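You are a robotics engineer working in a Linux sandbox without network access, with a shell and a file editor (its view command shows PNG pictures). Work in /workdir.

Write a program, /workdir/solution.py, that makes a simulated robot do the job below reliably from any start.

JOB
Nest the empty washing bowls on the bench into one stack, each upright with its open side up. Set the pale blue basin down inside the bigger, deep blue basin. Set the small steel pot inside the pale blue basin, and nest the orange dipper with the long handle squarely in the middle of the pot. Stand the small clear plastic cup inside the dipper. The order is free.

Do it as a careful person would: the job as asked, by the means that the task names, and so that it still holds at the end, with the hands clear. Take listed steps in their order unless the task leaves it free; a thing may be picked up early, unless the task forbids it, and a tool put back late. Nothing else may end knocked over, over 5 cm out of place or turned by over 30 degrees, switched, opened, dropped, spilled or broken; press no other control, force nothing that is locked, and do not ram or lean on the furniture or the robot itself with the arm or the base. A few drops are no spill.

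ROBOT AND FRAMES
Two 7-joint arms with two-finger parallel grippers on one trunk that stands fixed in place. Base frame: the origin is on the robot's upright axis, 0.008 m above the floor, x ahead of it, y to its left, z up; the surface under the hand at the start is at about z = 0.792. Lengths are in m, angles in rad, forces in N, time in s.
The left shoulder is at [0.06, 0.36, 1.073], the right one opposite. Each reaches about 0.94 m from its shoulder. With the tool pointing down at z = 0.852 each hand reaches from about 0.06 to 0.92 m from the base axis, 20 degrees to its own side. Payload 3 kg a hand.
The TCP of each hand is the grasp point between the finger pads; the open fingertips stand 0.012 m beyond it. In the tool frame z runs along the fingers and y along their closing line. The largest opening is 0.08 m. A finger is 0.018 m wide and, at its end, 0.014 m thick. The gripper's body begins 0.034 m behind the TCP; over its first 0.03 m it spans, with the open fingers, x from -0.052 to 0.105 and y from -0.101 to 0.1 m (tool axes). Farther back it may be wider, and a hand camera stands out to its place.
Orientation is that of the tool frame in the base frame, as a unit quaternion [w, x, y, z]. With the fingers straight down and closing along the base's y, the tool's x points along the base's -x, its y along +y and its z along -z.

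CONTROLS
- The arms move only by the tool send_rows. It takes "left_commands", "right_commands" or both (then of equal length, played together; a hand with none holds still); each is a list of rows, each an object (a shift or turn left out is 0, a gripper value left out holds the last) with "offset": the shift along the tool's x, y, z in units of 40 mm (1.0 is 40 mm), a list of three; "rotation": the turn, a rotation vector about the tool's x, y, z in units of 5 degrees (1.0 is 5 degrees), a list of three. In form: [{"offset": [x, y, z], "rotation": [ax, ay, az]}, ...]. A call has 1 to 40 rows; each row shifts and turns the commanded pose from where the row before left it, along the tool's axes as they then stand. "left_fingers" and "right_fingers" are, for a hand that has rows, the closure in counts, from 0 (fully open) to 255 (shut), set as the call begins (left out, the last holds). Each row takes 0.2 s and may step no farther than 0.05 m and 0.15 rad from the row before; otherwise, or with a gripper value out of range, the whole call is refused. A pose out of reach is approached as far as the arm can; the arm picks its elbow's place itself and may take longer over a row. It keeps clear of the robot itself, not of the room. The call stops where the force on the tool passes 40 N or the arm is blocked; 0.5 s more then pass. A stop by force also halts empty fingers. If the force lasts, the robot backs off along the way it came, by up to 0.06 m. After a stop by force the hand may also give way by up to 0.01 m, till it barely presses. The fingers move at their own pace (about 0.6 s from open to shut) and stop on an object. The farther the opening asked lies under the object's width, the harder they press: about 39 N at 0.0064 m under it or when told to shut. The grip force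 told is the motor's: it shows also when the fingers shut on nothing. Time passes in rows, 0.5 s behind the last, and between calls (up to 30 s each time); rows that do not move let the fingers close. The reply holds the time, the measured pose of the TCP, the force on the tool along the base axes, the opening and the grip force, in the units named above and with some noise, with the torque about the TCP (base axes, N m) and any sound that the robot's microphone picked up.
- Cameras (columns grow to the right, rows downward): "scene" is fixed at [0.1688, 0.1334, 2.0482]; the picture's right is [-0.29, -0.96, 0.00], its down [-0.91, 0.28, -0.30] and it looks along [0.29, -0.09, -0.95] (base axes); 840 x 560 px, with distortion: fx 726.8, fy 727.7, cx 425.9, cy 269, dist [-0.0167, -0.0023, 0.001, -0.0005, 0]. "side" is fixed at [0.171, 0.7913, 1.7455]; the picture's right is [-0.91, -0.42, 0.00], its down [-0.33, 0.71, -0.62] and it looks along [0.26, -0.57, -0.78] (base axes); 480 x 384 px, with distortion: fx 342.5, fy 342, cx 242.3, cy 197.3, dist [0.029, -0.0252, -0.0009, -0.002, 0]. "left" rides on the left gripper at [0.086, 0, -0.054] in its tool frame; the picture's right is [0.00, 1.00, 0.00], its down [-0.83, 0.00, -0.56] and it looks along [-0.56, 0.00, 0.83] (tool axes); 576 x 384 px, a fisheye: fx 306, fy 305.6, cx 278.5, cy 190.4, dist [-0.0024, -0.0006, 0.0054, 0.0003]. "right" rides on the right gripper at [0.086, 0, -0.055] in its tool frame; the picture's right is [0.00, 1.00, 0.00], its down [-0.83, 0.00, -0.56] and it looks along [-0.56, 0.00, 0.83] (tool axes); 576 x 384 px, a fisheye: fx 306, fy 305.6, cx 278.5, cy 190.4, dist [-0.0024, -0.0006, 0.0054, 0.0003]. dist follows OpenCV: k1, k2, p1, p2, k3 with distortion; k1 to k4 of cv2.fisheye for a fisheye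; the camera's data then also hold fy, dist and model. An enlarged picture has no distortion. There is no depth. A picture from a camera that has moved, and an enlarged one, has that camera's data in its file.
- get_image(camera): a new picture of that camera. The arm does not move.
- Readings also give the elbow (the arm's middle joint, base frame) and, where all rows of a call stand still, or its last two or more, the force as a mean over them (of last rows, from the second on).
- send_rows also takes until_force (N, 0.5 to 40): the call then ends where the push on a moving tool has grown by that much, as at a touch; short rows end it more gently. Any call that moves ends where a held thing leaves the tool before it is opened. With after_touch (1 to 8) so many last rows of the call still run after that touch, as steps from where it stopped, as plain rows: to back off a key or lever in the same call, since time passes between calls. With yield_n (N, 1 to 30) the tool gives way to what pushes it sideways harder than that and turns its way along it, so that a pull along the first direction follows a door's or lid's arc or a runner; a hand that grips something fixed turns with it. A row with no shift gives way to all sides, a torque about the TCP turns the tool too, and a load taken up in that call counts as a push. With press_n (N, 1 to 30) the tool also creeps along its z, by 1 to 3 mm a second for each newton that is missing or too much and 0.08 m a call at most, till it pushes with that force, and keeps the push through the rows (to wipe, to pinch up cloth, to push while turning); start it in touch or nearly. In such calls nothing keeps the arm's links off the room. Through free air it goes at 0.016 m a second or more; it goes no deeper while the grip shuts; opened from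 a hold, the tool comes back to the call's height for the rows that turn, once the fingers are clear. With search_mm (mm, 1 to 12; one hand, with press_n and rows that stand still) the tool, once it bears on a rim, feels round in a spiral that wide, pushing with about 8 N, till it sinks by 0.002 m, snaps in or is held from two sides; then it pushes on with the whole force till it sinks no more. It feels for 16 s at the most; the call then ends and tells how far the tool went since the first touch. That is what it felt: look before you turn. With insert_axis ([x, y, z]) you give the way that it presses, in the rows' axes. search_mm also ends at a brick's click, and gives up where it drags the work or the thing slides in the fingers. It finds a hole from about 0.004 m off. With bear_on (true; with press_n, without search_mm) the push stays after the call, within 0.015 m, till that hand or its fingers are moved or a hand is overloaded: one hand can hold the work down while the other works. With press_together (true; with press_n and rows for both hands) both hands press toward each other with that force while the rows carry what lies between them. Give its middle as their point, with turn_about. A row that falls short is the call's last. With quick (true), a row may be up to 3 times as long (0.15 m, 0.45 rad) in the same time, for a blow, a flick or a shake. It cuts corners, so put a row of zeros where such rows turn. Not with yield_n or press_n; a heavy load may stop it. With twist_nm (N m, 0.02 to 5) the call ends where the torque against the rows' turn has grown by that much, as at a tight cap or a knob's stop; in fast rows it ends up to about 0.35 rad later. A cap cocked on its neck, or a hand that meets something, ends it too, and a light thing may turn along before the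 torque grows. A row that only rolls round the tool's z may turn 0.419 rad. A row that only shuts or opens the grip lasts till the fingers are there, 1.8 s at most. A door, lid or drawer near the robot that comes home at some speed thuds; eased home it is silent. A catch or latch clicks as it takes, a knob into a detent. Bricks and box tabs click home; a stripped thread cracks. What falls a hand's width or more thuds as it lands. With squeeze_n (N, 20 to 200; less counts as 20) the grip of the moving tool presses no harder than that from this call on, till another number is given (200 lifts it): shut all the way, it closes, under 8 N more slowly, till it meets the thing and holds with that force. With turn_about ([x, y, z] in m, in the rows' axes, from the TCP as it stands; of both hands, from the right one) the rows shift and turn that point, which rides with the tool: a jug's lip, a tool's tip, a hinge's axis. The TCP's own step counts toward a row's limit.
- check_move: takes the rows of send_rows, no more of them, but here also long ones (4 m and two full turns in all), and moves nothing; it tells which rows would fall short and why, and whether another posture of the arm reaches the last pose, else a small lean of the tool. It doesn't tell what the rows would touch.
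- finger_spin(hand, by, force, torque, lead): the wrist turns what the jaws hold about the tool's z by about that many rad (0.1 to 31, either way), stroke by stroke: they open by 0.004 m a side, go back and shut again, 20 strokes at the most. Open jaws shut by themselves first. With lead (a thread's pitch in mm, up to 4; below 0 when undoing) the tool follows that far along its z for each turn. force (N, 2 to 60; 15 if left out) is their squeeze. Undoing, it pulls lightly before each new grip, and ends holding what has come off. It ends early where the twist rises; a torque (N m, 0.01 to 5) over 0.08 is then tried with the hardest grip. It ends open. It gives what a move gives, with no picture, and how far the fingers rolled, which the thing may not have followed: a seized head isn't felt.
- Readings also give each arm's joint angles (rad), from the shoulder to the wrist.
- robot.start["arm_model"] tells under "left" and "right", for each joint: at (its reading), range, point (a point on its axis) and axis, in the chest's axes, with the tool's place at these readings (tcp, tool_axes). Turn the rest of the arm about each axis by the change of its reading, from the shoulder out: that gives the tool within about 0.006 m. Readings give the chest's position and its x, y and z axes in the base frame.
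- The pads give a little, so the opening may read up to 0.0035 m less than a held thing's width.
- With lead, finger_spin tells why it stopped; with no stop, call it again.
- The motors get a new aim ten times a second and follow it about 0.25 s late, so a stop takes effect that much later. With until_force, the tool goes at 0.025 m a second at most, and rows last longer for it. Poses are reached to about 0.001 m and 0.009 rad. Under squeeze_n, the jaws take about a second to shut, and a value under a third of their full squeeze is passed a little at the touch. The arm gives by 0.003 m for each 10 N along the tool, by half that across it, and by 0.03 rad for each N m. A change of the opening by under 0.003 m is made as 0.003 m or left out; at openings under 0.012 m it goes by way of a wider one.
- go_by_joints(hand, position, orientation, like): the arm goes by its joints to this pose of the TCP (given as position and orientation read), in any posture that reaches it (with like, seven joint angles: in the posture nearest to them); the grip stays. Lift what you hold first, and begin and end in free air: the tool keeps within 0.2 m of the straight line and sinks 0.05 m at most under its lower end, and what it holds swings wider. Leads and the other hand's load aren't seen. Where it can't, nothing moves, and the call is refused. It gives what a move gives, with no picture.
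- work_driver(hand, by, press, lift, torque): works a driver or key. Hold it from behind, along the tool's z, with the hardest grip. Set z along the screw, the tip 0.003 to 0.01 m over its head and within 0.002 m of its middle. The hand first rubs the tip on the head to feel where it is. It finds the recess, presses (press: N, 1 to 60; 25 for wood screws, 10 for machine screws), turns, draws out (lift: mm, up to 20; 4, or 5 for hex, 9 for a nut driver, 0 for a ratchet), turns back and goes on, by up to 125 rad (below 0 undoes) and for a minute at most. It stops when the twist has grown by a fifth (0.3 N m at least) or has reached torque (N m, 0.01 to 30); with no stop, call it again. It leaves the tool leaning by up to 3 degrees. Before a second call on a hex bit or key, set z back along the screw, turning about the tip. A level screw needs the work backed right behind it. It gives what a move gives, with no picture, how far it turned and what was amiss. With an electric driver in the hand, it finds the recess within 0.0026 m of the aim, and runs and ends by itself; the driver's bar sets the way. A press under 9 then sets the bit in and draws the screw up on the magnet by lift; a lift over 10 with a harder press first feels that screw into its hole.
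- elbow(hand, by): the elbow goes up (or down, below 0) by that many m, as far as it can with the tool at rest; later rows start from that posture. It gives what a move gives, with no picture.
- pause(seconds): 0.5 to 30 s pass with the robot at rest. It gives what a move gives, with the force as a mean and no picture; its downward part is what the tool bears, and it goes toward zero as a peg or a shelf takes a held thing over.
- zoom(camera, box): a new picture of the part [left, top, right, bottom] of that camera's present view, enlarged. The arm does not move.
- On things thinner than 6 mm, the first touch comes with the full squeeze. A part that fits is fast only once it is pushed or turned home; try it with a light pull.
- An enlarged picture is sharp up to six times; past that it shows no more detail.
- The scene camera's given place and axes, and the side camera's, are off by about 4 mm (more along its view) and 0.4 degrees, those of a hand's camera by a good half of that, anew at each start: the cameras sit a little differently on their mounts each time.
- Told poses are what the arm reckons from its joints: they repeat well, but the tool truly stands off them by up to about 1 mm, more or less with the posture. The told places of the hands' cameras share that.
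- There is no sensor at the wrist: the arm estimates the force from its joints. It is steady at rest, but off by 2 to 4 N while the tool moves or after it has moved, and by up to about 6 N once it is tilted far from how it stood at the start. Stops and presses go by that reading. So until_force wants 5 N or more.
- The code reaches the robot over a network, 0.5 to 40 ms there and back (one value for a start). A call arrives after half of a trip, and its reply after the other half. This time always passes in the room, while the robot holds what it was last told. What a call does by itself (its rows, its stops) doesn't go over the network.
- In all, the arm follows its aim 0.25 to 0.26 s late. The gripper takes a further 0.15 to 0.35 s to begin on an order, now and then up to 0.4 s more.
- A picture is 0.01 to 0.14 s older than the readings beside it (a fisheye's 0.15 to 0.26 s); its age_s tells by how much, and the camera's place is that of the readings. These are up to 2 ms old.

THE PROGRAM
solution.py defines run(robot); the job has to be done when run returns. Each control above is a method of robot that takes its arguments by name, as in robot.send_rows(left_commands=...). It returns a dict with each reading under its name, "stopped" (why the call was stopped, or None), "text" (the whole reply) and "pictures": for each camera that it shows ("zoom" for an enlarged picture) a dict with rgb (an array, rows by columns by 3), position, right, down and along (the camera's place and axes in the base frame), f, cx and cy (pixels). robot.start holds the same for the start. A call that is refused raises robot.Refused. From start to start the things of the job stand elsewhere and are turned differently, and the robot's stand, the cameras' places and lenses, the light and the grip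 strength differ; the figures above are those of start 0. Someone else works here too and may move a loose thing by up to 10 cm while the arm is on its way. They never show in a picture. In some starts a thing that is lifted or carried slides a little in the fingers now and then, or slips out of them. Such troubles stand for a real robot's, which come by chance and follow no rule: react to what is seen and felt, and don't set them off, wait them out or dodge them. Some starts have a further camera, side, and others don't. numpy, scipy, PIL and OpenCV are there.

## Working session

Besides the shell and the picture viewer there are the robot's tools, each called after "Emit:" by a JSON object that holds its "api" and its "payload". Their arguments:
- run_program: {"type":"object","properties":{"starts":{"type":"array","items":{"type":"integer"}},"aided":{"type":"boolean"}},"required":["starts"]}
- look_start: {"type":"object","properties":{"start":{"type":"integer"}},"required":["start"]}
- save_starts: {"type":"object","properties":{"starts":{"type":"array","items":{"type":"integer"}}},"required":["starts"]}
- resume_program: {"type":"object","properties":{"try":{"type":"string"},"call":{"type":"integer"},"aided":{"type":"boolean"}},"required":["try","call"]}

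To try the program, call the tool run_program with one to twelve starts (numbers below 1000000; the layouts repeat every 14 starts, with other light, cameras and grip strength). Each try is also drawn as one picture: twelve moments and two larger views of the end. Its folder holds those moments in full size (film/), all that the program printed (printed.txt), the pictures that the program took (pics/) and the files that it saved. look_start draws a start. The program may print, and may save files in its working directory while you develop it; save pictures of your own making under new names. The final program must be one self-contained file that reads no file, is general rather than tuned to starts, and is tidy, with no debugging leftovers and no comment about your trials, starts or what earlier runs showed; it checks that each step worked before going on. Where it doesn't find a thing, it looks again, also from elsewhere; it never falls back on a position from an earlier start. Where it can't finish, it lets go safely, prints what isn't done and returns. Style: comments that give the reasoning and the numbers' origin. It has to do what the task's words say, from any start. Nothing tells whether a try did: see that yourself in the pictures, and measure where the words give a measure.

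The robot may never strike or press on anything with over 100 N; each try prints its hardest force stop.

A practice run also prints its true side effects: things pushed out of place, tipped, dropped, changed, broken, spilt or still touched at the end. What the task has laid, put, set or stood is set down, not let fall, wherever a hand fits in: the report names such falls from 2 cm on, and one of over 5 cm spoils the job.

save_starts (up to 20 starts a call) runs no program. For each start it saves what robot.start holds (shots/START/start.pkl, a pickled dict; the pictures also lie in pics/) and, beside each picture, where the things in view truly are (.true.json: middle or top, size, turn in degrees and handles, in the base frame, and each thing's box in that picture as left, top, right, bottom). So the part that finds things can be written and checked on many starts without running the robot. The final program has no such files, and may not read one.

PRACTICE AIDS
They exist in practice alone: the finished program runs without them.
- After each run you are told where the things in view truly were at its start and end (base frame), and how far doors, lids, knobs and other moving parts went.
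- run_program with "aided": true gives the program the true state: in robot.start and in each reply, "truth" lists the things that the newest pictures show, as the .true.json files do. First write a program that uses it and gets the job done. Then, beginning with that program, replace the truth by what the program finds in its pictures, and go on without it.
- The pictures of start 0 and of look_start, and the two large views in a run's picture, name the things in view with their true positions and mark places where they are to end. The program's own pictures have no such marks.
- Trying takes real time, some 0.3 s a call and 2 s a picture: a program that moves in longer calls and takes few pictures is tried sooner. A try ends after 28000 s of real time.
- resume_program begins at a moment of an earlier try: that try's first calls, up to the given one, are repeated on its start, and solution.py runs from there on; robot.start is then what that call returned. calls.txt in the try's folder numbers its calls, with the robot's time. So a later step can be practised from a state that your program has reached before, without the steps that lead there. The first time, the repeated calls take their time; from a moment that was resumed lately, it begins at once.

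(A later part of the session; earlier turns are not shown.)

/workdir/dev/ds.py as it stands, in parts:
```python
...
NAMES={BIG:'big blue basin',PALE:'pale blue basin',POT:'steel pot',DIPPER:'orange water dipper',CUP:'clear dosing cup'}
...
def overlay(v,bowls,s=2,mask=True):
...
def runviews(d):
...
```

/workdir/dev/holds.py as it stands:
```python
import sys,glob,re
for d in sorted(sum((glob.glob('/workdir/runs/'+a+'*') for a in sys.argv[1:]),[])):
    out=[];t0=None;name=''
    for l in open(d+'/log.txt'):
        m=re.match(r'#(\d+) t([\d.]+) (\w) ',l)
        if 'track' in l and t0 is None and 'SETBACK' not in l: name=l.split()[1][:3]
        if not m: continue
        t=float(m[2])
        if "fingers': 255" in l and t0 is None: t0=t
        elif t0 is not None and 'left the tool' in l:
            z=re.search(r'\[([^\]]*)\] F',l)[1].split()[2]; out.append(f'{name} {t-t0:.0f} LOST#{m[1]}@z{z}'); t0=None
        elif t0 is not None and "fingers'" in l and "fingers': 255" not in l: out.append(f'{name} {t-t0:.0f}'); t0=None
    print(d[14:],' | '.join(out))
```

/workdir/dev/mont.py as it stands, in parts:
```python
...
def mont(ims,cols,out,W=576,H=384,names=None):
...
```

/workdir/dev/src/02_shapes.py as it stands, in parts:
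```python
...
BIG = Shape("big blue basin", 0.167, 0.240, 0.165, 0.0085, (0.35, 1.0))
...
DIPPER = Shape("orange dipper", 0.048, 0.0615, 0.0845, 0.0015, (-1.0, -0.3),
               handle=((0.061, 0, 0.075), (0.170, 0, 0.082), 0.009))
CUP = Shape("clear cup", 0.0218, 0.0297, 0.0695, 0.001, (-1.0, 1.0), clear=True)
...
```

```bash
cd /workdir && cat dev/src/06_job.py
```

```text
# ---------------------------------------------------------------------------------------------
# The job
# ---------------------------------------------------------------------------------------------

TRAVEL = 0.28  # over the bench: above every rim and bottle, with the wrist under the wall shelf
HOVER = shift(z=-0.05)  # back from a grip, where the fingertips are some 2 cm clear of the rim

# Where each hand looks from (ahead, to its own side, over the bench); the second round is for
# what the first did not show.
VIEWPOINTS = (((0.45, 0.55, 0.385), (0.45, 0.15, 0.385)),
              ((0.36, 0.78, 0.32), (0.62, 0.38, 0.30), (0.36, 0.05, 0.32)))

# The hand does not fit between the two basins' walls. So once the pale basin rests on its far
# foot edge, the hand rolls inward round the rim as it lowers the near side: (tip, aside, roll).
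LOWERING = ((8 * DEG, 0.0, 24 * DEG), (5 * DEG, 0.004, 35 * DEG), (3 * DEG, 0.006, 43 * DEG),
            (1 * DEG, 0.008, 53 * DEG))


def beneath(shape):
    return ORDER[ORDER.index(shape) - 1]


@dataclass(eq=False)
class Load:
    """A bowl in a hand; hold is the tool's pose in the bowl's frame."""
    arm: Arm
    shape: Shape
    hold: np.ndarray
    gap: float
    for_stack: bool = True
    tries: int = 0


@dataclass(frozen=True, eq=False)
class Goal:
    """Where a bowl is to be put: poses that differ only in how it is turned."""
    poses: np.ndarray
    in_stack: bool
    tip: float = 0.0
    aside: float = 0.0

    def tools(self, bowl, holds):
        """The tool's poses there, for each way of turning and each of the holds."""
        return self.poses[:, None] @ tipped(bowl, holds, self.tip, self.aside)


class Job:
    def __init__(self, robot):
        self.arms = [Arm(robot, "left"), Arm(robot, "right")]
        self.scene = Scene()
        self.load = None
        self.set_down = set()
        self.unsure = True

    # Looking

    def survey(self):
        scene, views, missing = self.scene, [], ORDER
        for viewpoints in VIEWPOINTS:
            for arm in self.arms:
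                views += self.look_around(arm, viewpoints)
            missing = [shape for shape in missing if not self.locate(shape, views)]
            if not missing:
                break
        self.unsure = False

    def locate(self, shape, views):
        if shape in self.set_down:
            self.scene.track(shape, views)  # covered by the next bowl, it may not show
            return True
        return self.scene.find(shape, views)

    def look_around(self, arm, viewpoints):
        self.make_way_for(arm)
        views = []
        for x, y, z in viewpoints:
            self.travel(arm, shift(x, arm.outward * y, self.scene.bench + z) @ DOWN @ turn(y=15 * DEG))
            views.append(arm.look())
        if arm.mount_error.any():
            return views
        arm.mount_error = mount_error(views)
        return [View(view.picture, view.tool, view.opening, arm.mount_error) for view in views]

    def look_at_load(self):
        """Measure how the bowl hangs in the fingers; gives the view and whether it has slid."""
        load = self.load
        view = load.arm.look()
        guess = replace(self.scene.bowls[load.shape], pose=view.tool @ inverse(load.hold))
        matcher = Matcher(load.shape, [view], self.scene.others(load.shape))
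        bowl = matcher.refine(guess, (0.002, 0.0005, 0.003, 0.05, 0.05, 0.06, 0), frame=view.tool)
        if bowl.match < FAIR:
            bowl, load.for_stack = guess, False
        self.scene.bowls[load.shape] = bowl
        load.hold = inverse(bowl.pose) @ view.tool
        return view, bowl is guess or bowl.pose[:3, 2] @ guess.pose[:3, 2] < np.cos(UPRIGHT)

    def is_nested(self, shape):
        bowl, under = (self.scene.bowls.get(each) for each in (shape, beneath(shape)))
        if bowl is None or under is None:
            return False
        offset = bowl.place - under.place
        return (tilt_of(bowl.pose) < UPRIGHT and abs(offset[2] - FLOOR) < 0.015
                and np.hypot(*offset[:2]) < HANDLING[shape].tolerance)

    # Choosing

    def stack_goal(self, shape):
        how, place = HANDLING[shape], self.scene.bowls[beneath(shape)].place
        if shape is POT:
            # The handle will point toward the arm that brings the dipper, which shortens its reach.
            dipper = self.scene.bowls.get(DIPPER, self.scene.bowls[POT])
            shoulder = min((arm.shoulder for arm in self.arms),
                           key=lambda point: np.linalg.norm(point - dipper.place))
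            place = place + POT_OFFSET * unit((place - shoulder) * (1, 1, 0))
        x, y, _ = place
        return Goal(shift(x, y, self.scene.support(shape, x, y)) @ YAWS, True, how.tip, how.aside)

    def bench_goal(self, shape):
        """A place for a change of grip, on the bench that the pot and the pale basin have left."""
        scene = self.scene
        shares = np.array([0.5, 0.75, 0.25, 1.0, 0.0])[:, None]
        x, y, _ = (shares * scene.first_seen[PALE].place + (1 - shares) * scene.first_seen[POT].place).T
        spots = shift(x, y, scene.bench)
        gaps = room(spots, bowl_frame(scene.bowls[shape]), scene.others(shape))
        return Goal(spots[np.argmax(np.minimum(gaps, 0.08))] @ YAWS, False)

    def pick_costs(self, bowl, grips):
        scene, frame = self.scene, hand_frame(grips.gap)
        picks = bowl.pose @ grips.picks
        way_in = np.array([picks, picks @ shift(z=-0.02), picks @ HOVER])
        way_down = shift(z=np.array([[0.04], [0.08]])) @ way_in[-1]
        gaps = room(np.concatenate([way_in, way_down]), frame, scene.others(bowl.shape), scene.bench)
        free = room(way_in, frame, [bowl]).min(0) > 0.002
        return np.where(free, grips.costs + tightness(gaps.min(0)), np.inf)

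    def put_costs(self, bowl, holds, gap, goal):
        others = self.scene.others(bowl.shape)
        costs = tightness(room(goal.tools(bowl, holds), hand_frame(gap), others, self.scene.bench))
        if bowl.shape.handle:
            frame = bowl_frame(bowl)
            handle = frame[frame[:, 0] > 1.5 * bowl.shape.rim]
            gaps = np.minimum(room(goal.poses, handle, others), 0.02)
            costs += ((gaps.max() - gaps[:, None]) / 0.0015) ** 2
        return costs

    def put_strain(self, arm, bowl, holds, goal):
        puts = goal.tools(bowl, holds)
        last = puts
        if goal.in_stack and bowl.shape is PALE:
            last = goal.poses[:, None] @ tipped(bowl, holds, *LOWERING[-1])
        return arm.strain(puts) + arm.strain(self.high(last))

    def choose(self, bowl):
        """The easiest arm and grip that serve both where the bowl is and where it is to go."""
        grips = pinches(bowl)
        pick_costs = self.pick_costs(bowl, grips)
        usable = np.isfinite(pick_costs)
        if usable.any():
            picks, holds = bowl.pose @ grips.picks[usable], grips.holds[usable]
            for make_goal in (self.stack_goal, self.bench_goal):
                goal = make_goal(bowl.shape)
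                puts = goal.tools(bowl, holds)
                shared = (pick_costs[usable] + self.put_costs(bowl, holds, grips.gap, goal)
                          + 0.2 * np.linalg.norm((puts - picks)[..., :3, :3], axis=(-2, -1)))
                costs = np.array([shared + arm.strain(picks) + arm.strain(self.high(picks))
                                  + self.put_strain(arm, bowl, holds, goal) for arm in self.arms])
                for a, turned, grip in cheapest(costs):
                    arm, pick, put = self.arms[a], picks[grip], puts[turned, grip]
                    self.make_way_for(arm)
                    if arm.reaches(self.high(pick), pick, self.high(pick), self.high(put), put):
                        return Load(arm, bowl.shape, holds[grip], grips.gap), inverse(bowl.pose) @ pick
        raise Setback(f"no grip on the {bowl.shape.name} is within reach")

    # Acting

    def high(self, pose):
        return at_height(pose, self.scene.bench + TRAVEL)

    def rise(self, arm):
        if arm.pose[2, 3] < self.scene.bench + TRAVEL - 0.01:
            arm.move(self.high(arm.pose), pace=NEAR_PACE)

    def travel(self, arm, pose):
        if not np.allclose(arm.pose, pose, atol=0.02):
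            self.rise(arm)
            arm.move(pose)

    def park(self, arm):
        self.travel(arm, self.high(shift(0.33, 0.62 * arm.outward) @ turn(z=-45 * DEG * arm.outward) @ DOWN))

    def make_way_for(self, arm):
        self.park(self.arms[1 - self.arms.index(arm)])

    def pick(self, shape):
        scene = self.scene
        load, grip = self.choose(scene.bowls[shape])
        arm = load.arm

        def grip_pose():
            return scene.bowls[shape].pose @ grip

        arm.set_jaws(load.gap)
        self.travel(arm, self.high(grip_pose() @ HOVER))
        views = []
        for next_pose in (HOVER, None):
            before = grip_pose()
            views.append(arm.look())
            if not scene.track(shape, views):
                raise Setback(f"the {shape.name} is not where it was")
            if np.linalg.norm((grip_pose() - before)[:3, 3]) > 0.015:
                raise Setback(f"the {shape.name} has been moved")
            arm.move(grip_pose() @ HOVER, pace=NEAR_PACE)
        if arm.feel(grip_pose()):
            raise Setback(f"the hand met something on its way to the {shape.name}")
        self.set_down.discard(shape)
        self.load = load
        arm.set_jaws(0, HANDLING[shape].squeeze)
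        arm.move(shift(*self.way_out(scene.bowls[shape])) @ arm.pose, pace=NEAR_PACE)

    def way_out(self, bowl):
        """The first short lift, which also draws a bowl out from under the big basin's rim."""
        big = self.scene.bowls[BIG]
        x, y, z = big.local(bowl.middle[None])[0]
        points = big.local(apply(bowl.pose, bowl_frame(bowl)))
        overlap = BIG.rim + BIG.lip + 0.012 - np.hypot(points[:, 0], points[:, 1]).min()
        outside = np.hypot(x, y) > BIG.radius_at(z)
        return 0.03 * UP + outside * max(overlap, 0) * unit((bowl.middle - big.place) * (1, 1, 0))

    def carry(self, end):
        """Take the load to above the end pose, no higher than it takes to clear every rim."""
        scene, load = self.scene, self.load
        poses = np.array([load.arm.pose] + load.arm.line(load.arm.pose, end))
        frame = np.concatenate([apply(inverse(load.hold), bowl_frame(scene.bowls[load.shape])),
                                hand_frame(load.arm.opening)])
        points = apply(poses, frame)
        ground = scene.bench + 0.06
        for other in scene.others(load.shape):
            outline = apply(other.pose, bowl_frame(other)) - other.middle
            beside = (np.linalg.norm((points - other.middle)[..., :2], axis=-1)
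                      - np.linalg.norm(outline[:, :2], axis=1).max())
            top = other.middle[2] + outline[:, 2].max()
            ground = np.maximum(ground, top + 0.035 - 1.5 * np.maximum(beside - 0.04, 0))
        load.arm.move(*(shift(z=(ground - points[..., 2]).max(1)) @ poses))

    def put(self):
        scene, load = self.scene, self.load
        arm, shape = load.arm, load.shape
        if not arm.holds_something:
            self.load = None
            scene.lose(shape, arm.pose @ inverse(load.hold))
            raise Setback(f"the {shape.name} is not in the fingers")
        load.tries += 1
        load.for_stack &= load.tries <= 3
        self.look_at_load()
        make_goal, turned = self.choose_goal()
        goal = make_goal(shape)
        self.carry(goal.poses[turned] @ load.hold)
        for _ in range(2):
            view, slid = self.look_at_load()
            if slid and goal.in_stack:
                raise Setback(f"the {shape.name} has slid in the fingers")
            if goal.in_stack:
                scene.track(beneath(shape), [view])
            goal = make_goal(shape)
            end = goal.tools(scene.bowls[shape], load.hold[None])[turned, 0]
            arm.move(shift(z=0.06) @ end, pace=NEAR_PACE)
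        arm.feel(shift(z=-0.008) @ end)
        if arm.pose[2, 3] > end[2, 3] + 0.012 and goal.in_stack:
            raise Setback(f"the {shape.name} met something on its way down")
        bowl = replace(scene.bowls[shape], pose=goal.poses[turned])
        if goal.in_stack and shape is PALE:
            arm.set_jaws(0, 20)
            arm.move(*(bowl.pose @ tipped(bowl, load.hold, *stage) for stage in LOWERING), pace=0.006)
        arm.set_jaws(load.gap)
        self.load = None
        scene.bowls[shape] = bowl
        if goal.in_stack:
            self.set_down.add(shape)
        self.rise(arm)
        if not scene.track(shape, [arm.look()]):
            self.set_down.discard(shape)
            raise Setback(f"the {shape.name} is not where it was put")

    def choose_goal(self):
        load, bowl = self.load, self.scene.bowls[self.load.shape]
        for make_goal in (self.stack_goal, self.bench_goal)[not load.for_stack:]:
            goal = make_goal(load.shape)
            puts = goal.tools(bowl, load.hold[None])
            costs = (self.put_costs(bowl, load.hold[None], load.gap, goal)
                     + 0.2 * np.linalg.norm((puts - load.arm.pose)[..., :3, :3], axis=(-2, -1))
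                     + self.put_strain(load.arm, bowl, load.hold[None], goal))
            for index in cheapest(costs):
                if load.arm.reaches(self.high(load.arm.pose), self.high(puts[index]), puts[index]):
                    return make_goal, index[0]
        raise Setback(f"no place for the {load.shape.name} is within reach")

    def undone(self):
        return [shape for shape in ORDER[1:] if not (shape in self.set_down and self.is_nested(shape))]

    def work(self):
        for _ in range(24):
            try:
                if self.load:
                    self.put()
                elif self.unsure:
                    self.survey()
                elif self.undone() and self.undone()[0] in self.scene.bowls:
                    self.pick(self.undone()[0])
                else:
                    break
            except Setback as setback:
                print(f"Looking again: {setback}.")
                self.unsure = True
                if "no grip" in str(setback):
                    break
        for arm in self.arms:
            self.park(arm)


def run(robot):
    job = Job(robot)
    job.work()
    for shape in job.undone():
        print(f"Not done: the {shape.name} is not nested in the {beneath(shape).name}.")
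```

```bash
cd /workdir && cat dev/build.sh dev/wrap.py dev/drop.py dev/lg.sh dev/ds.py dev/mont.py; ls runs | tail -30
```

```text
#!/bin/sh
# build.sh [dev] : concatenates the parts into solution.py
cd /workdir; cat dev/src/*.py > solution.py; for f in "$@"; do cat dev/$f.py >> solution.py; done; python -c "import ast;ast.parse(open('solution.py').read())"


# ---- development wrapper: logs against the truth, saves the views ----
import pickle, time, contextlib, traceback, sys
_N={BIG:'big blue basin',PALE:'pale blue basin',POT:'steel pot',DIPPER:'orange water dipper',CUP:'clear dosing cup'}
class _Spy:
    def __init__(s,r):
        s.r=r; s.Refused=r.Refused; s.T={}; s.n=0; s.state=None; s.start=s.note(r.start)
    def note(s,o):
        for t in o.get('truth') or []: s.T[t['name']]=t
        if 'left_position' in o: s.state={k:v for k,v in o.items() if k not in('pictures','truth','text','arm_model')}
        return o
    def send_rows(s,**k):
        s.n+=1; o=s.note(s.r.send_rows(**k)); h='left' if 'left_commands' in k else 'right'
        print(f"#{s.n} t{o['clock']} {h[0]} n{len(k[h+'_commands'])}",{a:b for a,b in k.items() if 'commands' not in a} or '',np.round(o[h+'_position'],3),'F',o[h+'_wrist_force'],'op',o[h+'_opening'],o[h+'_grasp_force'],('STOP '+o['stopped'][:110]) if o['stopped'] else '',o.get('heard',''))
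        return o
    def check_move(s,**k):
        s.n+=1; o=s.note(s.r.check_move(**k)); print(f'#{s.n} check',o['text'][:200]); return o
    def get_image(s,camera):
        s.n+=1; o=s.note(s.r.get_image(camera=camera))
        p=dict(o['pictures'][camera]); p.pop('rgb')
        pickle.dump(dict(p,truth=dict(s.T),state=s.state,camera=camera,n=s.n),open(f'v{s.n:03d}.pkl','wb')); print(f'#{s.n} pic',camera); return o
    def __getattr__(s,name):
        def f(**k):
            s.n+=1; o=s.note(getattr(s.r,name)(**k)); print(f'#{s.n}',name,k); return o
        return f
def _err(b):
    if b is None: return 'none'
    t=_spy.T.get(_N[b.shape]); s=f"{b.shape.name[:6]} at {np.round(b.place,3)} tilt {tilt_of(b.pose)/DEG:.1f} s {b.scale:.3f} m {b.match:.2f}"
    if t:
        c=apply(b.pose,np.array([[0.053 if b.shape.handle else 0,0,t['size'][2]/2]]))[0]
        s+=f" | err {np.round((c-t['centre'])*1000,1)} truetilt {t['tilt']}"
    return s
def _hook(cls,name,show):
    f=getattr(cls,name)
    def g(self,*a,**k):
        t0=time.process_time()
        try: r=f(self,*a,**k)
        except Setback as e: print('   ',name,'SETBACK',e); raise
        print('   ',name,show(self,r,*a),f'({time.process_time()-t0:.1f}s)'); return r
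    setattr(cls,name,g)
_hook(Scene,'find',lambda s,r,sh,*a:_err(s.bowls.get(sh))+f' bench {s.bench:.4f}')
_hook(Scene,'track',lambda s,r,sh,*a:_err(s.bowls.get(sh)))
_hook(Matcher,'search',lambda s,r,*a:'   '+_err(r))
_hook(Job,'look_at_load',lambda s,r,*a:_err(s.scene.bowls[s.load.shape])+f' tcp r,z {np.hypot(*s.load.hold[:2,3]):.4f} {s.load.hold[2,3]:.4f}')
_hook(Job,'choose',lambda s,r,*a:f"{r[0].arm.side} az {heading((a[0].pose@r[1])[:3,3]-a[0].place)/DEG:.0f} z {np.round((a[0].pose@r[1])[:3,2],2)} x {np.round((a[0].pose@r[1])[:3,0],2)}")
_run=run
def run(robot):
    global _spy
    np.set_printoptions(suppress=True)
    _spy=_Spy(robot)
    with open('log.txt','w') as f, contextlib.redirect_stdout(f):
        try: _run(_spy)
        except Exception: traceback.print_exc(file=f); print('Not done: CRASH')
    for l in open('log.txt'):
        if l.startswith(('Looking','Not done')): print(l.strip()[:150])


# ---- development only: imitates a slip at a random row while a chosen thing is carried ----
import zlib
_DROP=dict(shapes=(DIPPER,CUP,CUP,POT,PALE),done=False,rows=0)
_send0=Arm._send; _init0=Job.__init__
def _init(self,robot):
    _init0(self,robot); _DROP['job']=self
    g=np.random.default_rng(zlib.crc32(robot.start['pictures']['left']['rgb'].tobytes()))
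    _DROP['shape']=_DROP['shapes'][g.integers(len(_DROP['shapes']))]; _DROP['share']=g.uniform(0.35,1.3)
Job.__init__=_init
_carry0=Job.carry
def _carry(self,end):
    if self.load.shape is _DROP['shape'] and not _DROP['done']: _DROP['armed']=_DROP['share']
    _carry0(self,end)
Job.carry=_carry
def _send(self,rows,**k):
    if _DROP.get('armed') is None: return _send0(self,rows,**k)
    if _DROP['armed']>1: _DROP['armed']=(_DROP['armed']-1)*3; return _send0(self,rows,**k)
    n=max(1,int(_DROP['armed']*(len(rows)-2))); _DROP['armed']=None; _DROP['done']=True
    _send0(self,rows[:n],**k); print('Looking FORCED DROP',_DROP['shape'].name,round(_DROP['share'],2))
    self.set_jaws(self.opening+0.014)
    if _DROP['shape'] is PALE: self.set_jaws(0.026)
    self.set_jaws(0)
    t=_spy.T; return 'forced: the held thing left the tool'
Arm._send=_send
_survey0=Job.survey
def _survey(self):
    _survey0(self)
    if _DROP['done'] and not _DROP.get('told'):
        _DROP['told']=True; t=_spy.T[_N[_DROP['shape']]]; b=_spy.T[_N[BIG]]
        print('Looking LANDED',t['centre'],'tilt',t['tilt'],'from big',round(float(np.hypot(*np.subtract(t['centre'],b['centre'])[:2])),3),'up',round(t['centre'][2]-b['foot_top_z'][0],3))
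Job.survey=_survey
#!/bin/sh
# lg.sh RUN FROM TO
awk -v a="$2" -v b="$3" '/^#/{n=substr($1,2)+0} n>=a&&n<=b' /workdir/runs/$1/log.txt | grep -v " pic " | sed "s/'squeeze_n'/sq/; s/'until_force'/uf/; s/'left_fingers'/f/; s/'right_fingers'/f/; s/the force on the tool changed.*/TOUCH/; s/  */ /g" | cut -c1-160
import glob,pickle,time,sys,os
import numpy as np,cv2
exec(''.join(open(f).read() for f in sorted(glob.glob('/workdir/dev/src/*.py'))))
from mont import mont
NAMES={BIG:'big blue basin',PALE:'pale blue basin',POT:'steel pot',DIPPER:'orange water dipper',CUP:'clear dosing cup'}
def tool_of(st,h):
    q=st[h+'_orientation']; T=shift(*st[h+'_position']); T[:3,:3]=Rotation.from_quat([*q[1:],q[0]]).as_matrix(); return T
def loadview(f,mount=None):
    p=pickle.load(open(f,'rb')); st=p['state']
    h=min(('left','right'),key=lambda h:np.linalg.norm(np.array(st[h+'_position'])-p['position']))
    v=View(p,tool_of(st,h),st[h+'_opening'],mount[h] if mount else (0,0,0)); v.hand=h; v.truth=p.get('truth'); v.tool=tool_of(st,h); return v
def truebowl(T,shape):
    t=T[NAMES[shape]]; c=np.array(t['centre']); c[2]-=t['size'][2]/2
    P=shift(*c)@turn(z=t['yaw']*DEG)
    if shape.handle: P=P@shift(-0.053)
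    return Bowl(shape,P)
def overlay(v,bowls,s=2,mask=True):
    im=v.picture['rgb'][...,::-1].copy()
    if mask: im[~v.open_view]//=2
    im=cv2.resize(im,None,fx=s,fy=s,interpolation=cv2.INTER_CUBIC)
    for b in bowls:
        P,_,vis=outline(b.shape,b.local(v.eye[None]),48)
        W=apply(b.pose,P[0]*b.scale)[vis[0]]
        for u in np.stack(v.pixels(W),-1):
            if np.all(np.abs(u)<5000): cv2.circle(im,tuple(np.round((u+.5)*s-.5).astype(int).tolist()),2,(0,0,255),-1)
    return im

def startviews(d):
    import json,re
    out={}
    for h in('left','right'):
        p=json.load(open(f'{d}/pics/000_{h}.json')); p['rgb']=cv2.imread(f'{d}/pics/000_{h}.png')[...,::-1]
        out[h]=p
    return out

def centre_of(b,T):
    t=T[NAMES[b.shape]]; return apply(b.pose,np.array([[0.053 if b.shape.handle else 0,0,t['size'][2]/2]]))[0]
def cerr(b,T):
    t=T[NAMES[b.shape]]
    return f"{b.shape.name[:6]} err {np.round((centre_of(b,T)-t['centre'])*1000,1)} tilt {tilt_of(b.pose)/DEG:.1f}/{t['tilt']} s {b.scale:.3f} m {b.match:.2f}"

def runviews(d):
    if not os.path.isdir(d): d='/workdir/runs/'+d
    pn=[f for f in sorted(glob.glob(d+'/pics/*.png')) if not os.path.basename(f).startswith('000')]
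    P=[]
    for f,g in zip(sorted(glob.glob(d+'/v*.pkl')),pn):
        p=pickle.load(open(f,'rb')); p['rgb']=np.ascontiguousarray(cv2.imread(g)[...,::-1]); P.append(p)
    def mk(p,m=(0,0,0)):
        h=p['camera']; v=View(p,tool_of(p['state'],h),p['state'][h+'_opening'],m); v.truth=p['truth']; v.hand=h; return v
    M={h:mount_error([mk(p) for p in [p for p in P if p['camera']==h][:2]]) for h in('left','right')}
    class D(dict):
        def __missing__(s,n): s[n]=mk([p for p in P if p['n']==n][0],M[[p for p in P if p['n']==n][0]['camera']]); return s[n]
    out=D(); out.ns=[p['n'] for p in P]; out.M=M
    return out

class FakeRobot:
    class Refused(Exception): pass
    def __init__(s): s.start=pickle.load(open('/workdir/shots/0/start.pkl','rb'))
    def check_move(s,**k): return {'text':'ok'}
def fakejob(bowls,bench):
    j=Job(FakeRobot()); j.scene.bench=bench; j.scene.bowls={b.shape:b for b in bowls}; j.scene.first_seen=dict(j.scene.bowls); j.make_way_for=lambda a:None; return j
import sys,pickle,numpy as np,cv2,os
def load(f):
    if f.endswith('.pkl'): return pickle.load(open(f,'rb'))['rgb'][...,::-1].copy()
    return cv2.imread(f)
def mont(ims,cols,out,W=576,H=384,names=None):
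    T=[]
    for i,im in enumerate(ims):
        s=min(W/im.shape[1],H/im.shape[0]); im=cv2.resize(im,None,fx=s,fy=s,interpolation=cv2.INTER_AREA if s<1 else cv2.INTER_CUBIC)[:H,:W]
        t=np.zeros((H,W,3),np.uint8); t[:im.shape[0],:im.shape[1]]=im
        if names: cv2.putText(t,names[i],(4,16),0,0.5,(0,0,255),1,cv2.LINE_AA)
        T.append(t)
    while len(T)%cols: T.append(np.zeros((H,W,3),np.uint8))
    cv2.imwrite(out,np.vstack([np.hstack(T[i:i+cols]) for i in range(0,len(T),cols)]))
if __name__=='__main__':
    cols=int(sys.argv[1]); W=int(sys.argv[2]); fs=sys.argv[3:]
    mont([load(f) for f in fs],cols,'/workdir/pics/v.png',W,W*2//3,[os.path.basename(f) for f in fs])
006_start5
006_start6
006_start7
006_start8
006_start9
007_start2
007_start8
007_start9
008_start101
008_start102
008_start103
008_start106
008_start107
008_start109
008_start110
008_start111
008_start99
009_start2
010_start2
011_start0
011_start1
011_start3
011_start4
011_start5
011_start6
011_start7
011_start8
012_start3
012_start4
012_start6
```

```bash
cd /workdir; dev/lg.sh 012_start6 0 95
```

```text
#1 t3.8 r n16 [ 0.33 -0.62 1.079] F [-0.6, 0.5, -1.7] op 0.08 0.1 
#2 t6.5 l n11 [0.45 0.55 1.185] F [-1.8, 1.5, 0.9] op 0.08 0.1 
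#4 t9.9 l n14 [0.452 0.15 1.185] F [-0.9, -0.3, 1.2] op 0.08 0.0 
#6 t14.0 l n17 [0.328 0.62 1.08 ] F [-0.9, 1.5, -1.7] op 0.08 0.0 
#7 t16.5 r n10 [ 0.45 -0.55 1.185] F [-0.6, -0.1, -1.0] op 0.08 0.1 
#9 t19.9 r n14 [ 0.449 -0.151 1.183] F [0.1, 0.4, -1.6] op 0.08 0.0 
 search big bl at [0.556 0.288 0.805] tilt 0.0 s 1.005 m 0.78 | err [-0.3 -1.5 -1.1] truetilt 0 (0.8s)
 find big bl at [0.556 0.288 0.805] tilt 0.0 s 1.005 m 0.78 | err [-0.3 -1.5 -1.1] truetilt 0 bench 0.8049 (0.8s)
 search pale b at [ 0.619 -0.179 0.807] tilt 0.0 s 0.994 m 0.78 | err [-0. -2.1 0.2] truetilt 0 (0.7s)
 find pale b at [ 0.619 -0.179 0.807] tilt 0.0 s 0.994 m 0.78 | err [-0. -2.1 0.2] truetilt 0 bench 0.8058 (0.8s)
 search steel at [ 0.388 -0.045 0.804] tilt 0.0 s 0.989 m 0.74 | err [-1. -2. -2.] truetilt 0 (1.2s)
 find steel at [ 0.388 -0.045 0.804] tilt 0.0 s 0.989 m 0.74 | err [-1. -2. -2.] truetilt 0 bench 0.8049 (1.3s)
 search orange at [ 0.405 -0.275 0.807] tilt 0.0 s 0.994 m 0.73 | err [-0.4 -3.1 1.4] truetilt 0 (2.9s)
 find orange at [ 0.405 -0.275 0.807] tilt 0.0 s 0.994 m 0.73 | err [-0.4 -3.1 1.4] truetilt 0 bench 0.8058 (3.0s)
 search clear at [0.426 0.759 0.804] tilt 0.0 s 0.998 m 0.60 | err [-1.5 0.6 -1.7] truetilt 0 (1.3s)
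 find clear at [0.426 0.759 0.804] tilt 0.0 s 0.998 m 0.60 | err [-1.5 0.6 -1.7] truetilt 0 bench 0.8049 (1.4s)
#11 t32.9 r n17 [ 0.331 -0.62 1.086] F [-0.2, 0.8, -1.3] op 0.08 0.1 
#12 check every row is in reach
 choose left az 180 z [ 0.43 -0. -0.9 ] x [ 0. 1. -0.] (1.8s)
#13 t34.6 l n4 {sq: 200, f: 115} [0.328 0.62 1.08 ] F [-0.9, 1.3, -2.3] op 0.0439 0.1 
#14 t40.4 l n26 [ 0.434 -0.179 1.084] F [-0.6, -1.4, -3.1] op 0.0439 0.1 
 track pale b at [ 0.619 -0.175 0.809] tilt 0.0 s 0.994 m 0.70 | err [-0. 1.6 2.5] truetilt 0 (0.1s)
#16 t43.3 l n11 [ 0.434 -0.175 0.961] F [-2.0, 0.2, -2.1] op 0.0439 0.1 
 track pale b at [ 0.619 -0.175 0.809] tilt 0.0 s 0.994 m 0.71 | err [-0.3 1.9 2.9] truetilt 0 (0.2s)
#18 t44.7 l n3 [ 0.433 -0.175 0.96 ] F [-0.8, 0.0, -2.7] op 0.0439 0.0 
#19 t47.8 l n13 {uf: 6} [ 0.455 -0.176 0.916] F [-1.6, -0.1, -0.9] op 0.0439 0.0 
#20 t50.1 l n4 {sq: 200, f: 255} [ 0.455 -0.175 0.917] F [-2.2, -0.6, -1.1] op 0.0033 39.0 
#21 t51.7 l n5 [ 0.455 -0.175 0.946] F [-1.7, 0.6, -6.5] op 0.003 39.1 
 look_at_load pale b at [ 0.613 -0.168 0.843] tilt 1.4 s 0.994 m 0.59 | err [-1. -8. 8.] truetilt 2 tcp r,z 0.1609 0.0995 (0.2s)
#23 check every row is in reach
#24 t56.0 l n17 [0.474 0.15 1.106] F [-0.5, 0.0, -3.4] op 0.003 38.5 
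 look_at_load pale b at [0.552 0.294 1.002] tilt 1.9 s 0.994 m 0.71 | err [2.3 0.5 2.7] truetilt 3 tcp r,z 0.1637 0.1053 (0.2s)
 search big bl at [0.556 0.292 0.806] tilt 0.0 s 1.005 m 0.47 | err [0.1 2.3 0.4] truetilt 0 (0.2s)
 track big bl at [0.558 0.289 0.8 ] tilt 0.0 s 1.005 m 0.45 | err [ 1.5 -1.4 -5.8] truetilt 0 (0.3s)
#26 t58.4 l n7 [0.486 0.169 1.042] F [-0.8, 0.0, -3.3] op 0.003 39.1 
 look_at_load pale b at [0.555 0.282 0.898] tilt 14.5 s 0.994 m 0.63 | err [3.3 2.2 1.4] truetilt 14 tcp r,z 0.1643 0.1067 (0.2s)
 search big bl at [0.558 0.289 0.806] tilt 0.0 s 1.005 m 0.49 | err [ 1.6 -0.5 0. ] truetilt 0 (0.2s)
 track big bl at [0.561 0.286 0.803] tilt 0.0 s 1.005 m 0.48 | err [ 4.9 -4.2 -2.8] truetilt 0 (0.3s)
#28 t60.0 l n3 [0.489 0.167 1.044] F [0.4, 0.9, -2.7] op 0.003 38.8 
#29 t64.0 l n17 {uf: 6} [0.489 0.166 0.977] F [-1.4, 0.5, -0.2] op 0.0032 39.1 
#30 t65.3 l n4 {sq: 20, f: 255} [0.489 0.166 0.977] F [-1.0, -0.1, -0.4] op 0.0032 19.5 
#31 t69.1 l n16 [0.483 0.152 0.926] F [-1.7, 0.2, 10.6] op 0.0336 22.2 
#32 t70.6 l n4 {sq: 200, f: 115} [0.481 0.152 0.92 ] F [-1.7, 0.6, 0.4] op 0.0437 0.0 
#33 t73.9 l n14 [0.482 0.152 1.084] F [-1.8, 0.7, 0.9] op 0.0437 0.1 
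 track pale b at [0.559 0.286 0.813] tilt 0.0 s 0.994 m 0.66 | err [-1.1 -0.4 2.8] truetilt 0 (0.1s)
#35 check every row is in reach
 choose left az -135 z [ 0.03 0.03 -1. ] x [-0.71 0.71 -0. ] (1.8s)
#36 t77.7 l n4 {sq: 200, f: 159} [0.482 0.152 1.084] F [-1.8, 0.7, 0.9] op 0.0295 0.1 
#37 t80.4 l n11 [ 0.339 -0.092 1.085] F [0.5, -0.3, -0.1] op 0.0295 0.1 
 track steel at [ 0.389 -0.043 0.806] tilt 0.0 s 0.989 m 0.78 | err [-0.1 0.4 -0.3] truetilt 0 (0.1s)
#39 t84.3 l n16 [ 0.342 -0.09 0.89 ] F [-0.4, -0.1, 0.0] op 0.0295 0.0 
 track steel at [ 0.387 -0.043 0.809] tilt 0.0 s 0.984 m 0.77 | err [-1.8 0.3 3.4] truetilt 0 (0.3s)
#41 t85.8 l n3 [ 0.34 -0.09 0.894] F [-0.6, -0.7, -0.3] op 0.0295 0.2 
#42 t88.9 l n13 {uf: 6} [ 0.341 -0.089 0.844] F [-1.2, 0.7, -0.5] op 0.0295 0.1 
#43 t90.6 l n4 {sq: 200, f: 255} [ 0.341 -0.089 0.844] F [-1.3, -0.3, 0.0] op 0.0048 38.5 
#44 t92.1 l n5 [ 0.341 -0.089 0.875] F [-0.2, 0.4, -3.6] op 0.0048 38.8 
 look_at_load steel at [ 0.388 -0.043 0.837] tilt 1.1 s 0.984 m 0.62 | err [2. 1.4 0.6] truetilt 0 tcp r,z 0.0647 0.0396 (0.2s)
#46 check every row is in reach
#47 t96.7 l n19 [0.531 0.258 1.045] F [0.1, -0.2, -4.0] op 0.0048 39.2 
 look_at_load steel at [0.576 0.305 1.006] tilt 1.1 s 0.984 m 0.60 | err [1.5 1.4 0.9] truetilt 1 tcp r,z 0.0647 0.0391 (0.2s)
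 track pale b at [0.56 0.285 0.813] tilt 0.0 s 0.994 m 0.68 | err [-0.5 -0.7 2.5] truetilt 0 (0.1s)
#49 t99.7 l n11 [0.534 0.26 0.92 ] F [-0.3, 1.3, -2.7] op 0.0048 38.7 
 look_at_load steel at [0.576 0.305 0.879] tilt 4.2 s 0.984 m 0.59 | err [0.8 1.1 1.7] truetilt 5 tcp r,z 0.0647 0.0371 (0.2s)
 search pale b at [0.56 0.286 0.812] tilt 0.0 s 0.994 m 0.54 | err [-0.4 -0.2 1.7] truetilt 0 (0.2s)
 track pale b at [0.56 0.286 0.813] tilt 0.0 s 0.994 m 0.54 | err [-0.2 -0.4 2.1] truetilt 0 (0.3s)
#51 t101.3 l n3 [0.535 0.26 0.919] F [-0.5, 0.9, -3.0] op 0.0048 39.5 
#52 t105.4 l n18 {uf: 6} [0.535 0.259 0.861] F [-0.2, 1.6, -2.1] op 0.0048 39.3 STOP stopped in row 18 (left hand): TOUCH
#53 t107.2 l n4 {sq: 200, f: 159} [0.534 0.259 0.86 ] F [-0.1, 1.7, -1.3] op 0.0298 0.1 
#54 t111.5 l n19 [0.535 0.259 1.085] F [-0.6, -0.1, -1.0] op 0.0298 0.0 
 track steel at [0.573 0.305 0.816] tilt 0.0 s 0.984 m 0.79 | err [-1.7 -0.4 2.3] truetilt 0 (0.1s)
#56 check every row is in reach
 choose left az 169 z [ 0.15 -0.03 -0.99] x [ 0.19 0.98 -0. ] (1.7s)
#57 t114.7 l n4 {sq: 200, f: 172} [0.535 0.259 1.085] F [-0.6, -0.2, -1.0] op 0.0258 0.0 
#58 t118.8 l n18 [ 0.338 -0.262 1.084] F [-0.7, 1.2, -0.6] op 0.0258 0.1 
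 track orange at [ 0.406 -0.272 0.808] tilt 0.0 s 0.994 m 0.78 | err [0.5 0.2 1.7] truetilt 0 (0.2s)
#60 t122.4 l n14 [ 0.34 -0.26 0.926] F [-1.3, -0.3, -1.8] op 0.0258 0.1 
 track orange at [ 0.405 -0.272 0.808] tilt 0.0 s 0.997 m 0.79 | err [-0.2 0.5 1.8] truetilt 0 (0.3s)
#62 t123.8 l n3 [ 0.34 -0.258 0.926] F [-1.6, 0.7, -1.2] op 0.0258 0.1 
#63 t127.0 l n13 {uf: 6} [ 0.347 -0.26 0.877] F [-2.8, 0.7, 0.0] op 0.0258 0.2 
#64 t128.7 l n4 {sq: 200, f: 255} [ 0.348 -0.26 0.878] F [-3.2, -0.5, 1.8] op 0.0046 39.1 
#65 t130.2 l n5 [ 0.348 -0.26 0.907] F [-1.3, 0.1, -2.0] op 0.0046 38.3 
 look_at_load orange at [ 0.405 -0.27 0.836] tilt 1.3 s 0.997 m 0.67 | err [-4.5 0.1 1.1] truetilt 1 tcp r,z 0.0588 0.0693 (0.2s)
#67 check every row is in reach
#68 t135.6 l n23 [0.525 0.271 1.074] F [-1.1, -0.8, -0.9] op 0.0046 39.0 
 look_at_load orange at [0.573 0.304 1.005] tilt 0.1 s 0.997 m 0.64 | err [-2.8 -2.1 1.5] truetilt 0 tcp r,z 0.0588 0.0695 (0.2s)
 track steel at [0.573 0.305 0.818] tilt 0.0 s 0.984 m 0.71 | err [-1.7 -0.3 4.5] truetilt 0 (0.1s)
#70 t138.8 l n12 [0.524 0.272 0.946] F [-1.4, 0.4, -2.7] op 0.0046 39.7 
 look_at_load orange at [0.573 0.305 0.877] tilt 0.4 s 0.997 m 0.68 | err [-2.8 -2.5 1.6] truetilt 0 tcp r,z 0.0590 0.0690 (0.2s)
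 track steel at [0.575 0.305 0.82 ] tilt 0.0 s 0.984 m 0.59 | err [ 0.1 -0.3 6.2] truetilt 0 (0.1s)
#72 t140.3 l n3 [0.527 0.272 0.946] F [-1.7, 1.1, -2.5] op 0.0046 39.1 
#73 t144.0 l n17 {uf: 6} [0.526 0.272 0.892] F [-1.5, 1.7, -0.8] op 0.0046 38.9 STOP stopped in row 16 (left hand): TOUCH
#74 t145.5 l n4 {sq: 200, f: 172} [0.526 0.272 0.892] F [-0.8, 1.3, -1.1] op 0.0256 0.0 
#75 t149.2 l n16 [0.528 0.271 1.084] F [-0.4, 0.6, -1.6] op 0.0256 0.1 
 track orange at [0.574 0.305 0.826] tilt 0.0 s 0.997 m 0.73 | err [-2.7 2.2 -1.6] truetilt 6 (0.2s)
#77 check every row is in reach
 choose left az 45 z [-0.08 -0.08 -0.99] x [-0.71 0.71 -0. ] (2.0s)
#78 t153.1 l n4 {sq: 200, f: 204} [0.528 0.271 1.084] F [-0.2, 0.5, -1.8] op 0.0158 0.0 
#79 t157.0 l n17 [0.45 0.783 1.085] F [-0.7, 0.9, -1.1] op 0.0158 0.1 
 track clear at [0.427 0.757 0.805] tilt 0.0 s 0.998 m 0.69 | err [ 0.3 -1.2 -1. ] truetilt 0 (0.1s)
#81 t160.8 l n15 [0.452 0.782 0.914] F [0.1, 0.6, -0.9] op 0.0158 0.1 
 track clear at [0.428 0.757 0.806] tilt 0.0 s 0.998 m 0.70 | err [ 0.6 -0.7 0. ] truetilt 0 (0.3s)
#83 t162.2 l n3 [0.452 0.782 0.914] F [-0.2, 0.4, -1.1] op 0.0158 0.1 
#84 t165.3 l n13 {uf: 6} [0.449 0.778 0.865] F [-0.4, 1.6, -0.6] op 0.0158 0.0 
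#85 t167.4 l n4 {sq: 20, f: 255} [0.449 0.778 0.865] F [-0.3, 1.7, -0.7] op 0.0046 19.4 
#86 t169.0 l n5 [0.448 0.777 0.895] F [-1.4, 1.3, 0.0] op 0.0046 19.6 
 look_at_load clear at [0.429 0.758 0.837] tilt 1.2 s 0.998 m 0.61 | err [ 1. -1.1 0.3] truetilt 0 tcp r,z 0.0281 0.0576 (0.2s)
#88 check every row is in reach
#89 t176.6 l n34 [ 0.523 -0.091 0.983] F [-0.4, 1.0, -0.5] op 0.0046 20.0 
 look_at_load clear at [ 0.504 -0.112 0.926] tilt 1.1 s 0.998 m 0.56 | err [ 0.8 -0.6 0.8] truetilt 1 tcp r,z 0.0274 0.0580 (0.2s)
#91 t178.7 l n7 [ 0.522 -0.091 0.922] F [-1.0, 1.3, 0.1] op 0.0046 19.6 
 look_at_load clear at [ 0.504 -0.111 0.865] tilt 0.2 s 0.998 m 0.62 | err [ 0.8 -0.1 0.8] truetilt 0 tcp r,z 0.0270 0.0578 (0.2s)
#93 t180.0 l n3 [ 0.52 -0.091 0.923] F [-0.4, 1.1, -0.7] op 0.0046 20.0 
#94 t184.1 l n18 {uf: 6} [ 0.521 -0.091 0.865] F [0.1, 1.8, -0.7] op 0.0046 19.7 STOP stopped in row 18 (left hand): TOUCH
#95 t185.6 l n4 {sq: 200, f: 204} [ 0.521 -0.091 0.865] F [-0.2, 1.8, -0.8] op 0.0158 0.1 
```

```bash
cd /workdir && ls runs/012_start6 | head -20; ls runs/012_start6/film; ls runs/*.png 2>/dev/null | tail -3
```

```text
calls.txt
film
film.png
log.txt
pics
printed.txt
solution.py
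v003.pkl
v005.pkl
v008.pkl
v010.pkl
v015.pkl
v017.pkl
v022.pkl
v025.pkl
v027.pkl
v034.pkl
v038.pkl
v040.pkl
v045.pkl
00_0s.png
01_20s.png
02_56s.png
03_76s.png
04_105s.png
05_127s.png
06_162s.png
07_204s.png
08_256s.png
09_301s.png
10_373s.png
11_438s.png
```

```bash
cd /workdir/dev && cat > t11.py <<'EOF'
from ds import *
V=runviews('012_start6')
v=V[76]; T=v.truth
for k,t in T.items():
    if k in NAMES.values(): print(k,{a:b for a,b in t.items() if a not in('box','name')})
mont([overlay(V[n],[],1,False) for n in (55,71,76,87)],2,'/workdir/pics/v.png')
EOF
python t11.py
```

```text
pale blue basin {'centre': [0.572, 0.277, 0.876], 'size': [0.371, 0.371, 0.131], 'yaw': -26.0, 'tilt': 0, 'foot_top_z': [0.81, 0.941]}
big blue basin {'centre': [0.556, 0.29, 0.895], 'size': [0.505, 0.505, 0.178], 'yaw': -86.0, 'tilt': 0, 'foot_top_z': [0.806, 0.984]}
steel pot {'centre': [0.581, 0.3, 0.84], 'size': [0.138, 0.135, 0.052], 'yaw': -83.0, 'tilt': 0, 'foot_top_z': [0.814, 0.866]}
orange water dipper {'centre': [0.617, 0.269, 0.874], 'size': [0.235, 0.125, 0.092], 'yaw': -41.0, 'tilt': 6, 'foot_top_z': [0.816, 0.931]}
clear dosing cup {'centre': [0.427, 0.758, 0.841], 'size': [0.062, 0.06, 0.07], 'yaw': -58.0, 'tilt': 0, 'foot_top_z': [0.806, 0.876]}
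```

View /workdir/pics/v.png

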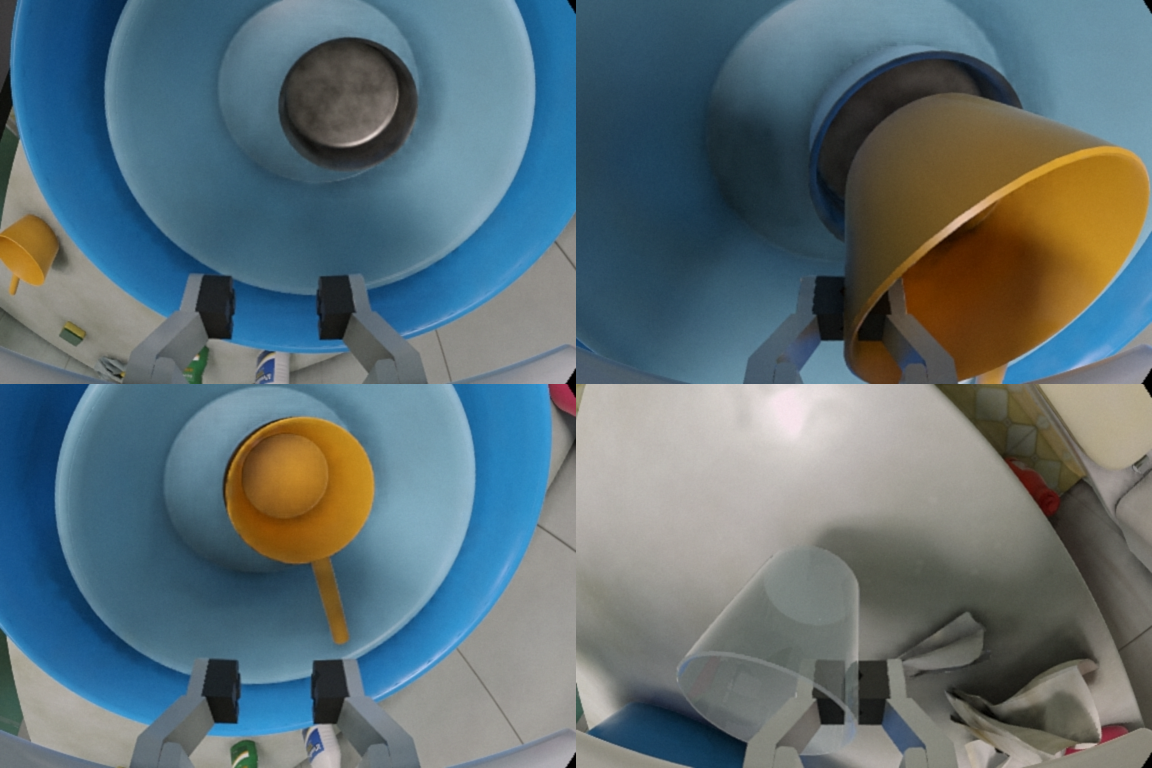

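```bash
cd /workdir && python dev/holds.py 011 012 2>&1 | cut -c1-200 | head -30; cd dev; cat > t12.py <<'EOF'
from ds import *
for r,sh in (('011_start0',CUP),('011_start1',CUP),('011_start7',CUP),('011_start8',DIPPER),('010_start2',DIPPER)):
    V=runviews(r); T=V[V.ns[-1]].truth; t=T[NAMES[sh]]; T0=V[V.ns[3]].truth
    print(r,V.ns[-11:],t['centre'],t['tilt'],t['size'],'from',T0[NAMES[sh]]['centre'],'big',T[NAMES[BIG]]['centre'])
EOF
python t12.py
```

```text
011_start0 pal 21 | ste 18 | ora 20 | cle 22 | cle 4 LOST#106@z1.027
011_start1 pal 23 | ste 4 LOST#45@z0.991 | ste 19 | ora 18 | ora 20 | cle 22 | cle 8 LOST#153@z1.013 | cle 18 | cle 5 LOST#196@z1.067
011_start3 pal 12
011_start4 pal 22 | ste 17 | ora 22 | cle 22 | cle 17 | cle 18 | cle 18 | cle 18 | cle 18 | cle 18 | cle 17
011_start5 pal 1 LOST#20@z0.949 | pal 22 | ste 17 | ora 20 | cle 21 | cle 18 | cle 18 | cle 18 | cle 18 | cle 17 | cle 18
011_start6 pal 22
011_start7 pal 22 | ste 18 | ora 20 | cle 22 | cle 9 LOST#111@z0.96 | cle 18 | cle 18 | cle 18 | cle 17 | cle 12 LOST#219@z0.944
011_start8 pal 21 | ste 17 | ora 18 | ora 4 LOST#85@z1.04
012_start3 pal 22 | ste 1 LOST#44@z0.859 | ste 16 | ora 18 | cle 16
012_start4 pal 21 | ste 17 | ora 19 | cle 17
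012_start6 pal 20 | ste 17 | ora 17 | cle 18 | cle 12 | cle 11 | cle 12 | cle 12 | cle 12 | cle 11 | cle 12
011_start0 [104, 111, 113, 116, 118, 121, 123, 125, 128, 130, 132] [0.603, -0.207, 0.834] 175 [0.062, 0.06, 0.07] from [0.375, 0.569, 0.827] big [0.57, 0.268, 0.881]
011_start1 [194, 201, 203, 206, 208, 211, 213, 215, 218, 220, 222] [0.644, -0.352, 0.837] 180 [0.062, 0.06, 0.07] from [0.64, 0.562, 0.837] big [0.737, 0.189, 0.891]
011_start7 [218, 224, 226, 229, 231, 234, 236, 238, 241, 243, 245] [0.531, -0.164, 0.829] 84 [0.062, 0.06, 0.07] from [0.532, 0.498, 0.837] big [0.588, 0.152, 0.891]
011_start8 [83, 89, 91, 94, 96, 99, 101, 103, 106, 108, 110] [0.478, -0.211, 0.832] 30 [0.235, 0.125, 0.092] from [0.394, -0.355, 0.843] big [0.567, 0.254, 0.885]
010_start2 [64, 71, 73, 76, 78, 81, 83, 85, 88, 90, 92] [0.432, -0.419, 0.832] 30 [0.235, 0.125, 0.092] from [0.44, -0.397, 0.842] big [0.573, 0.222, 0.885]
```

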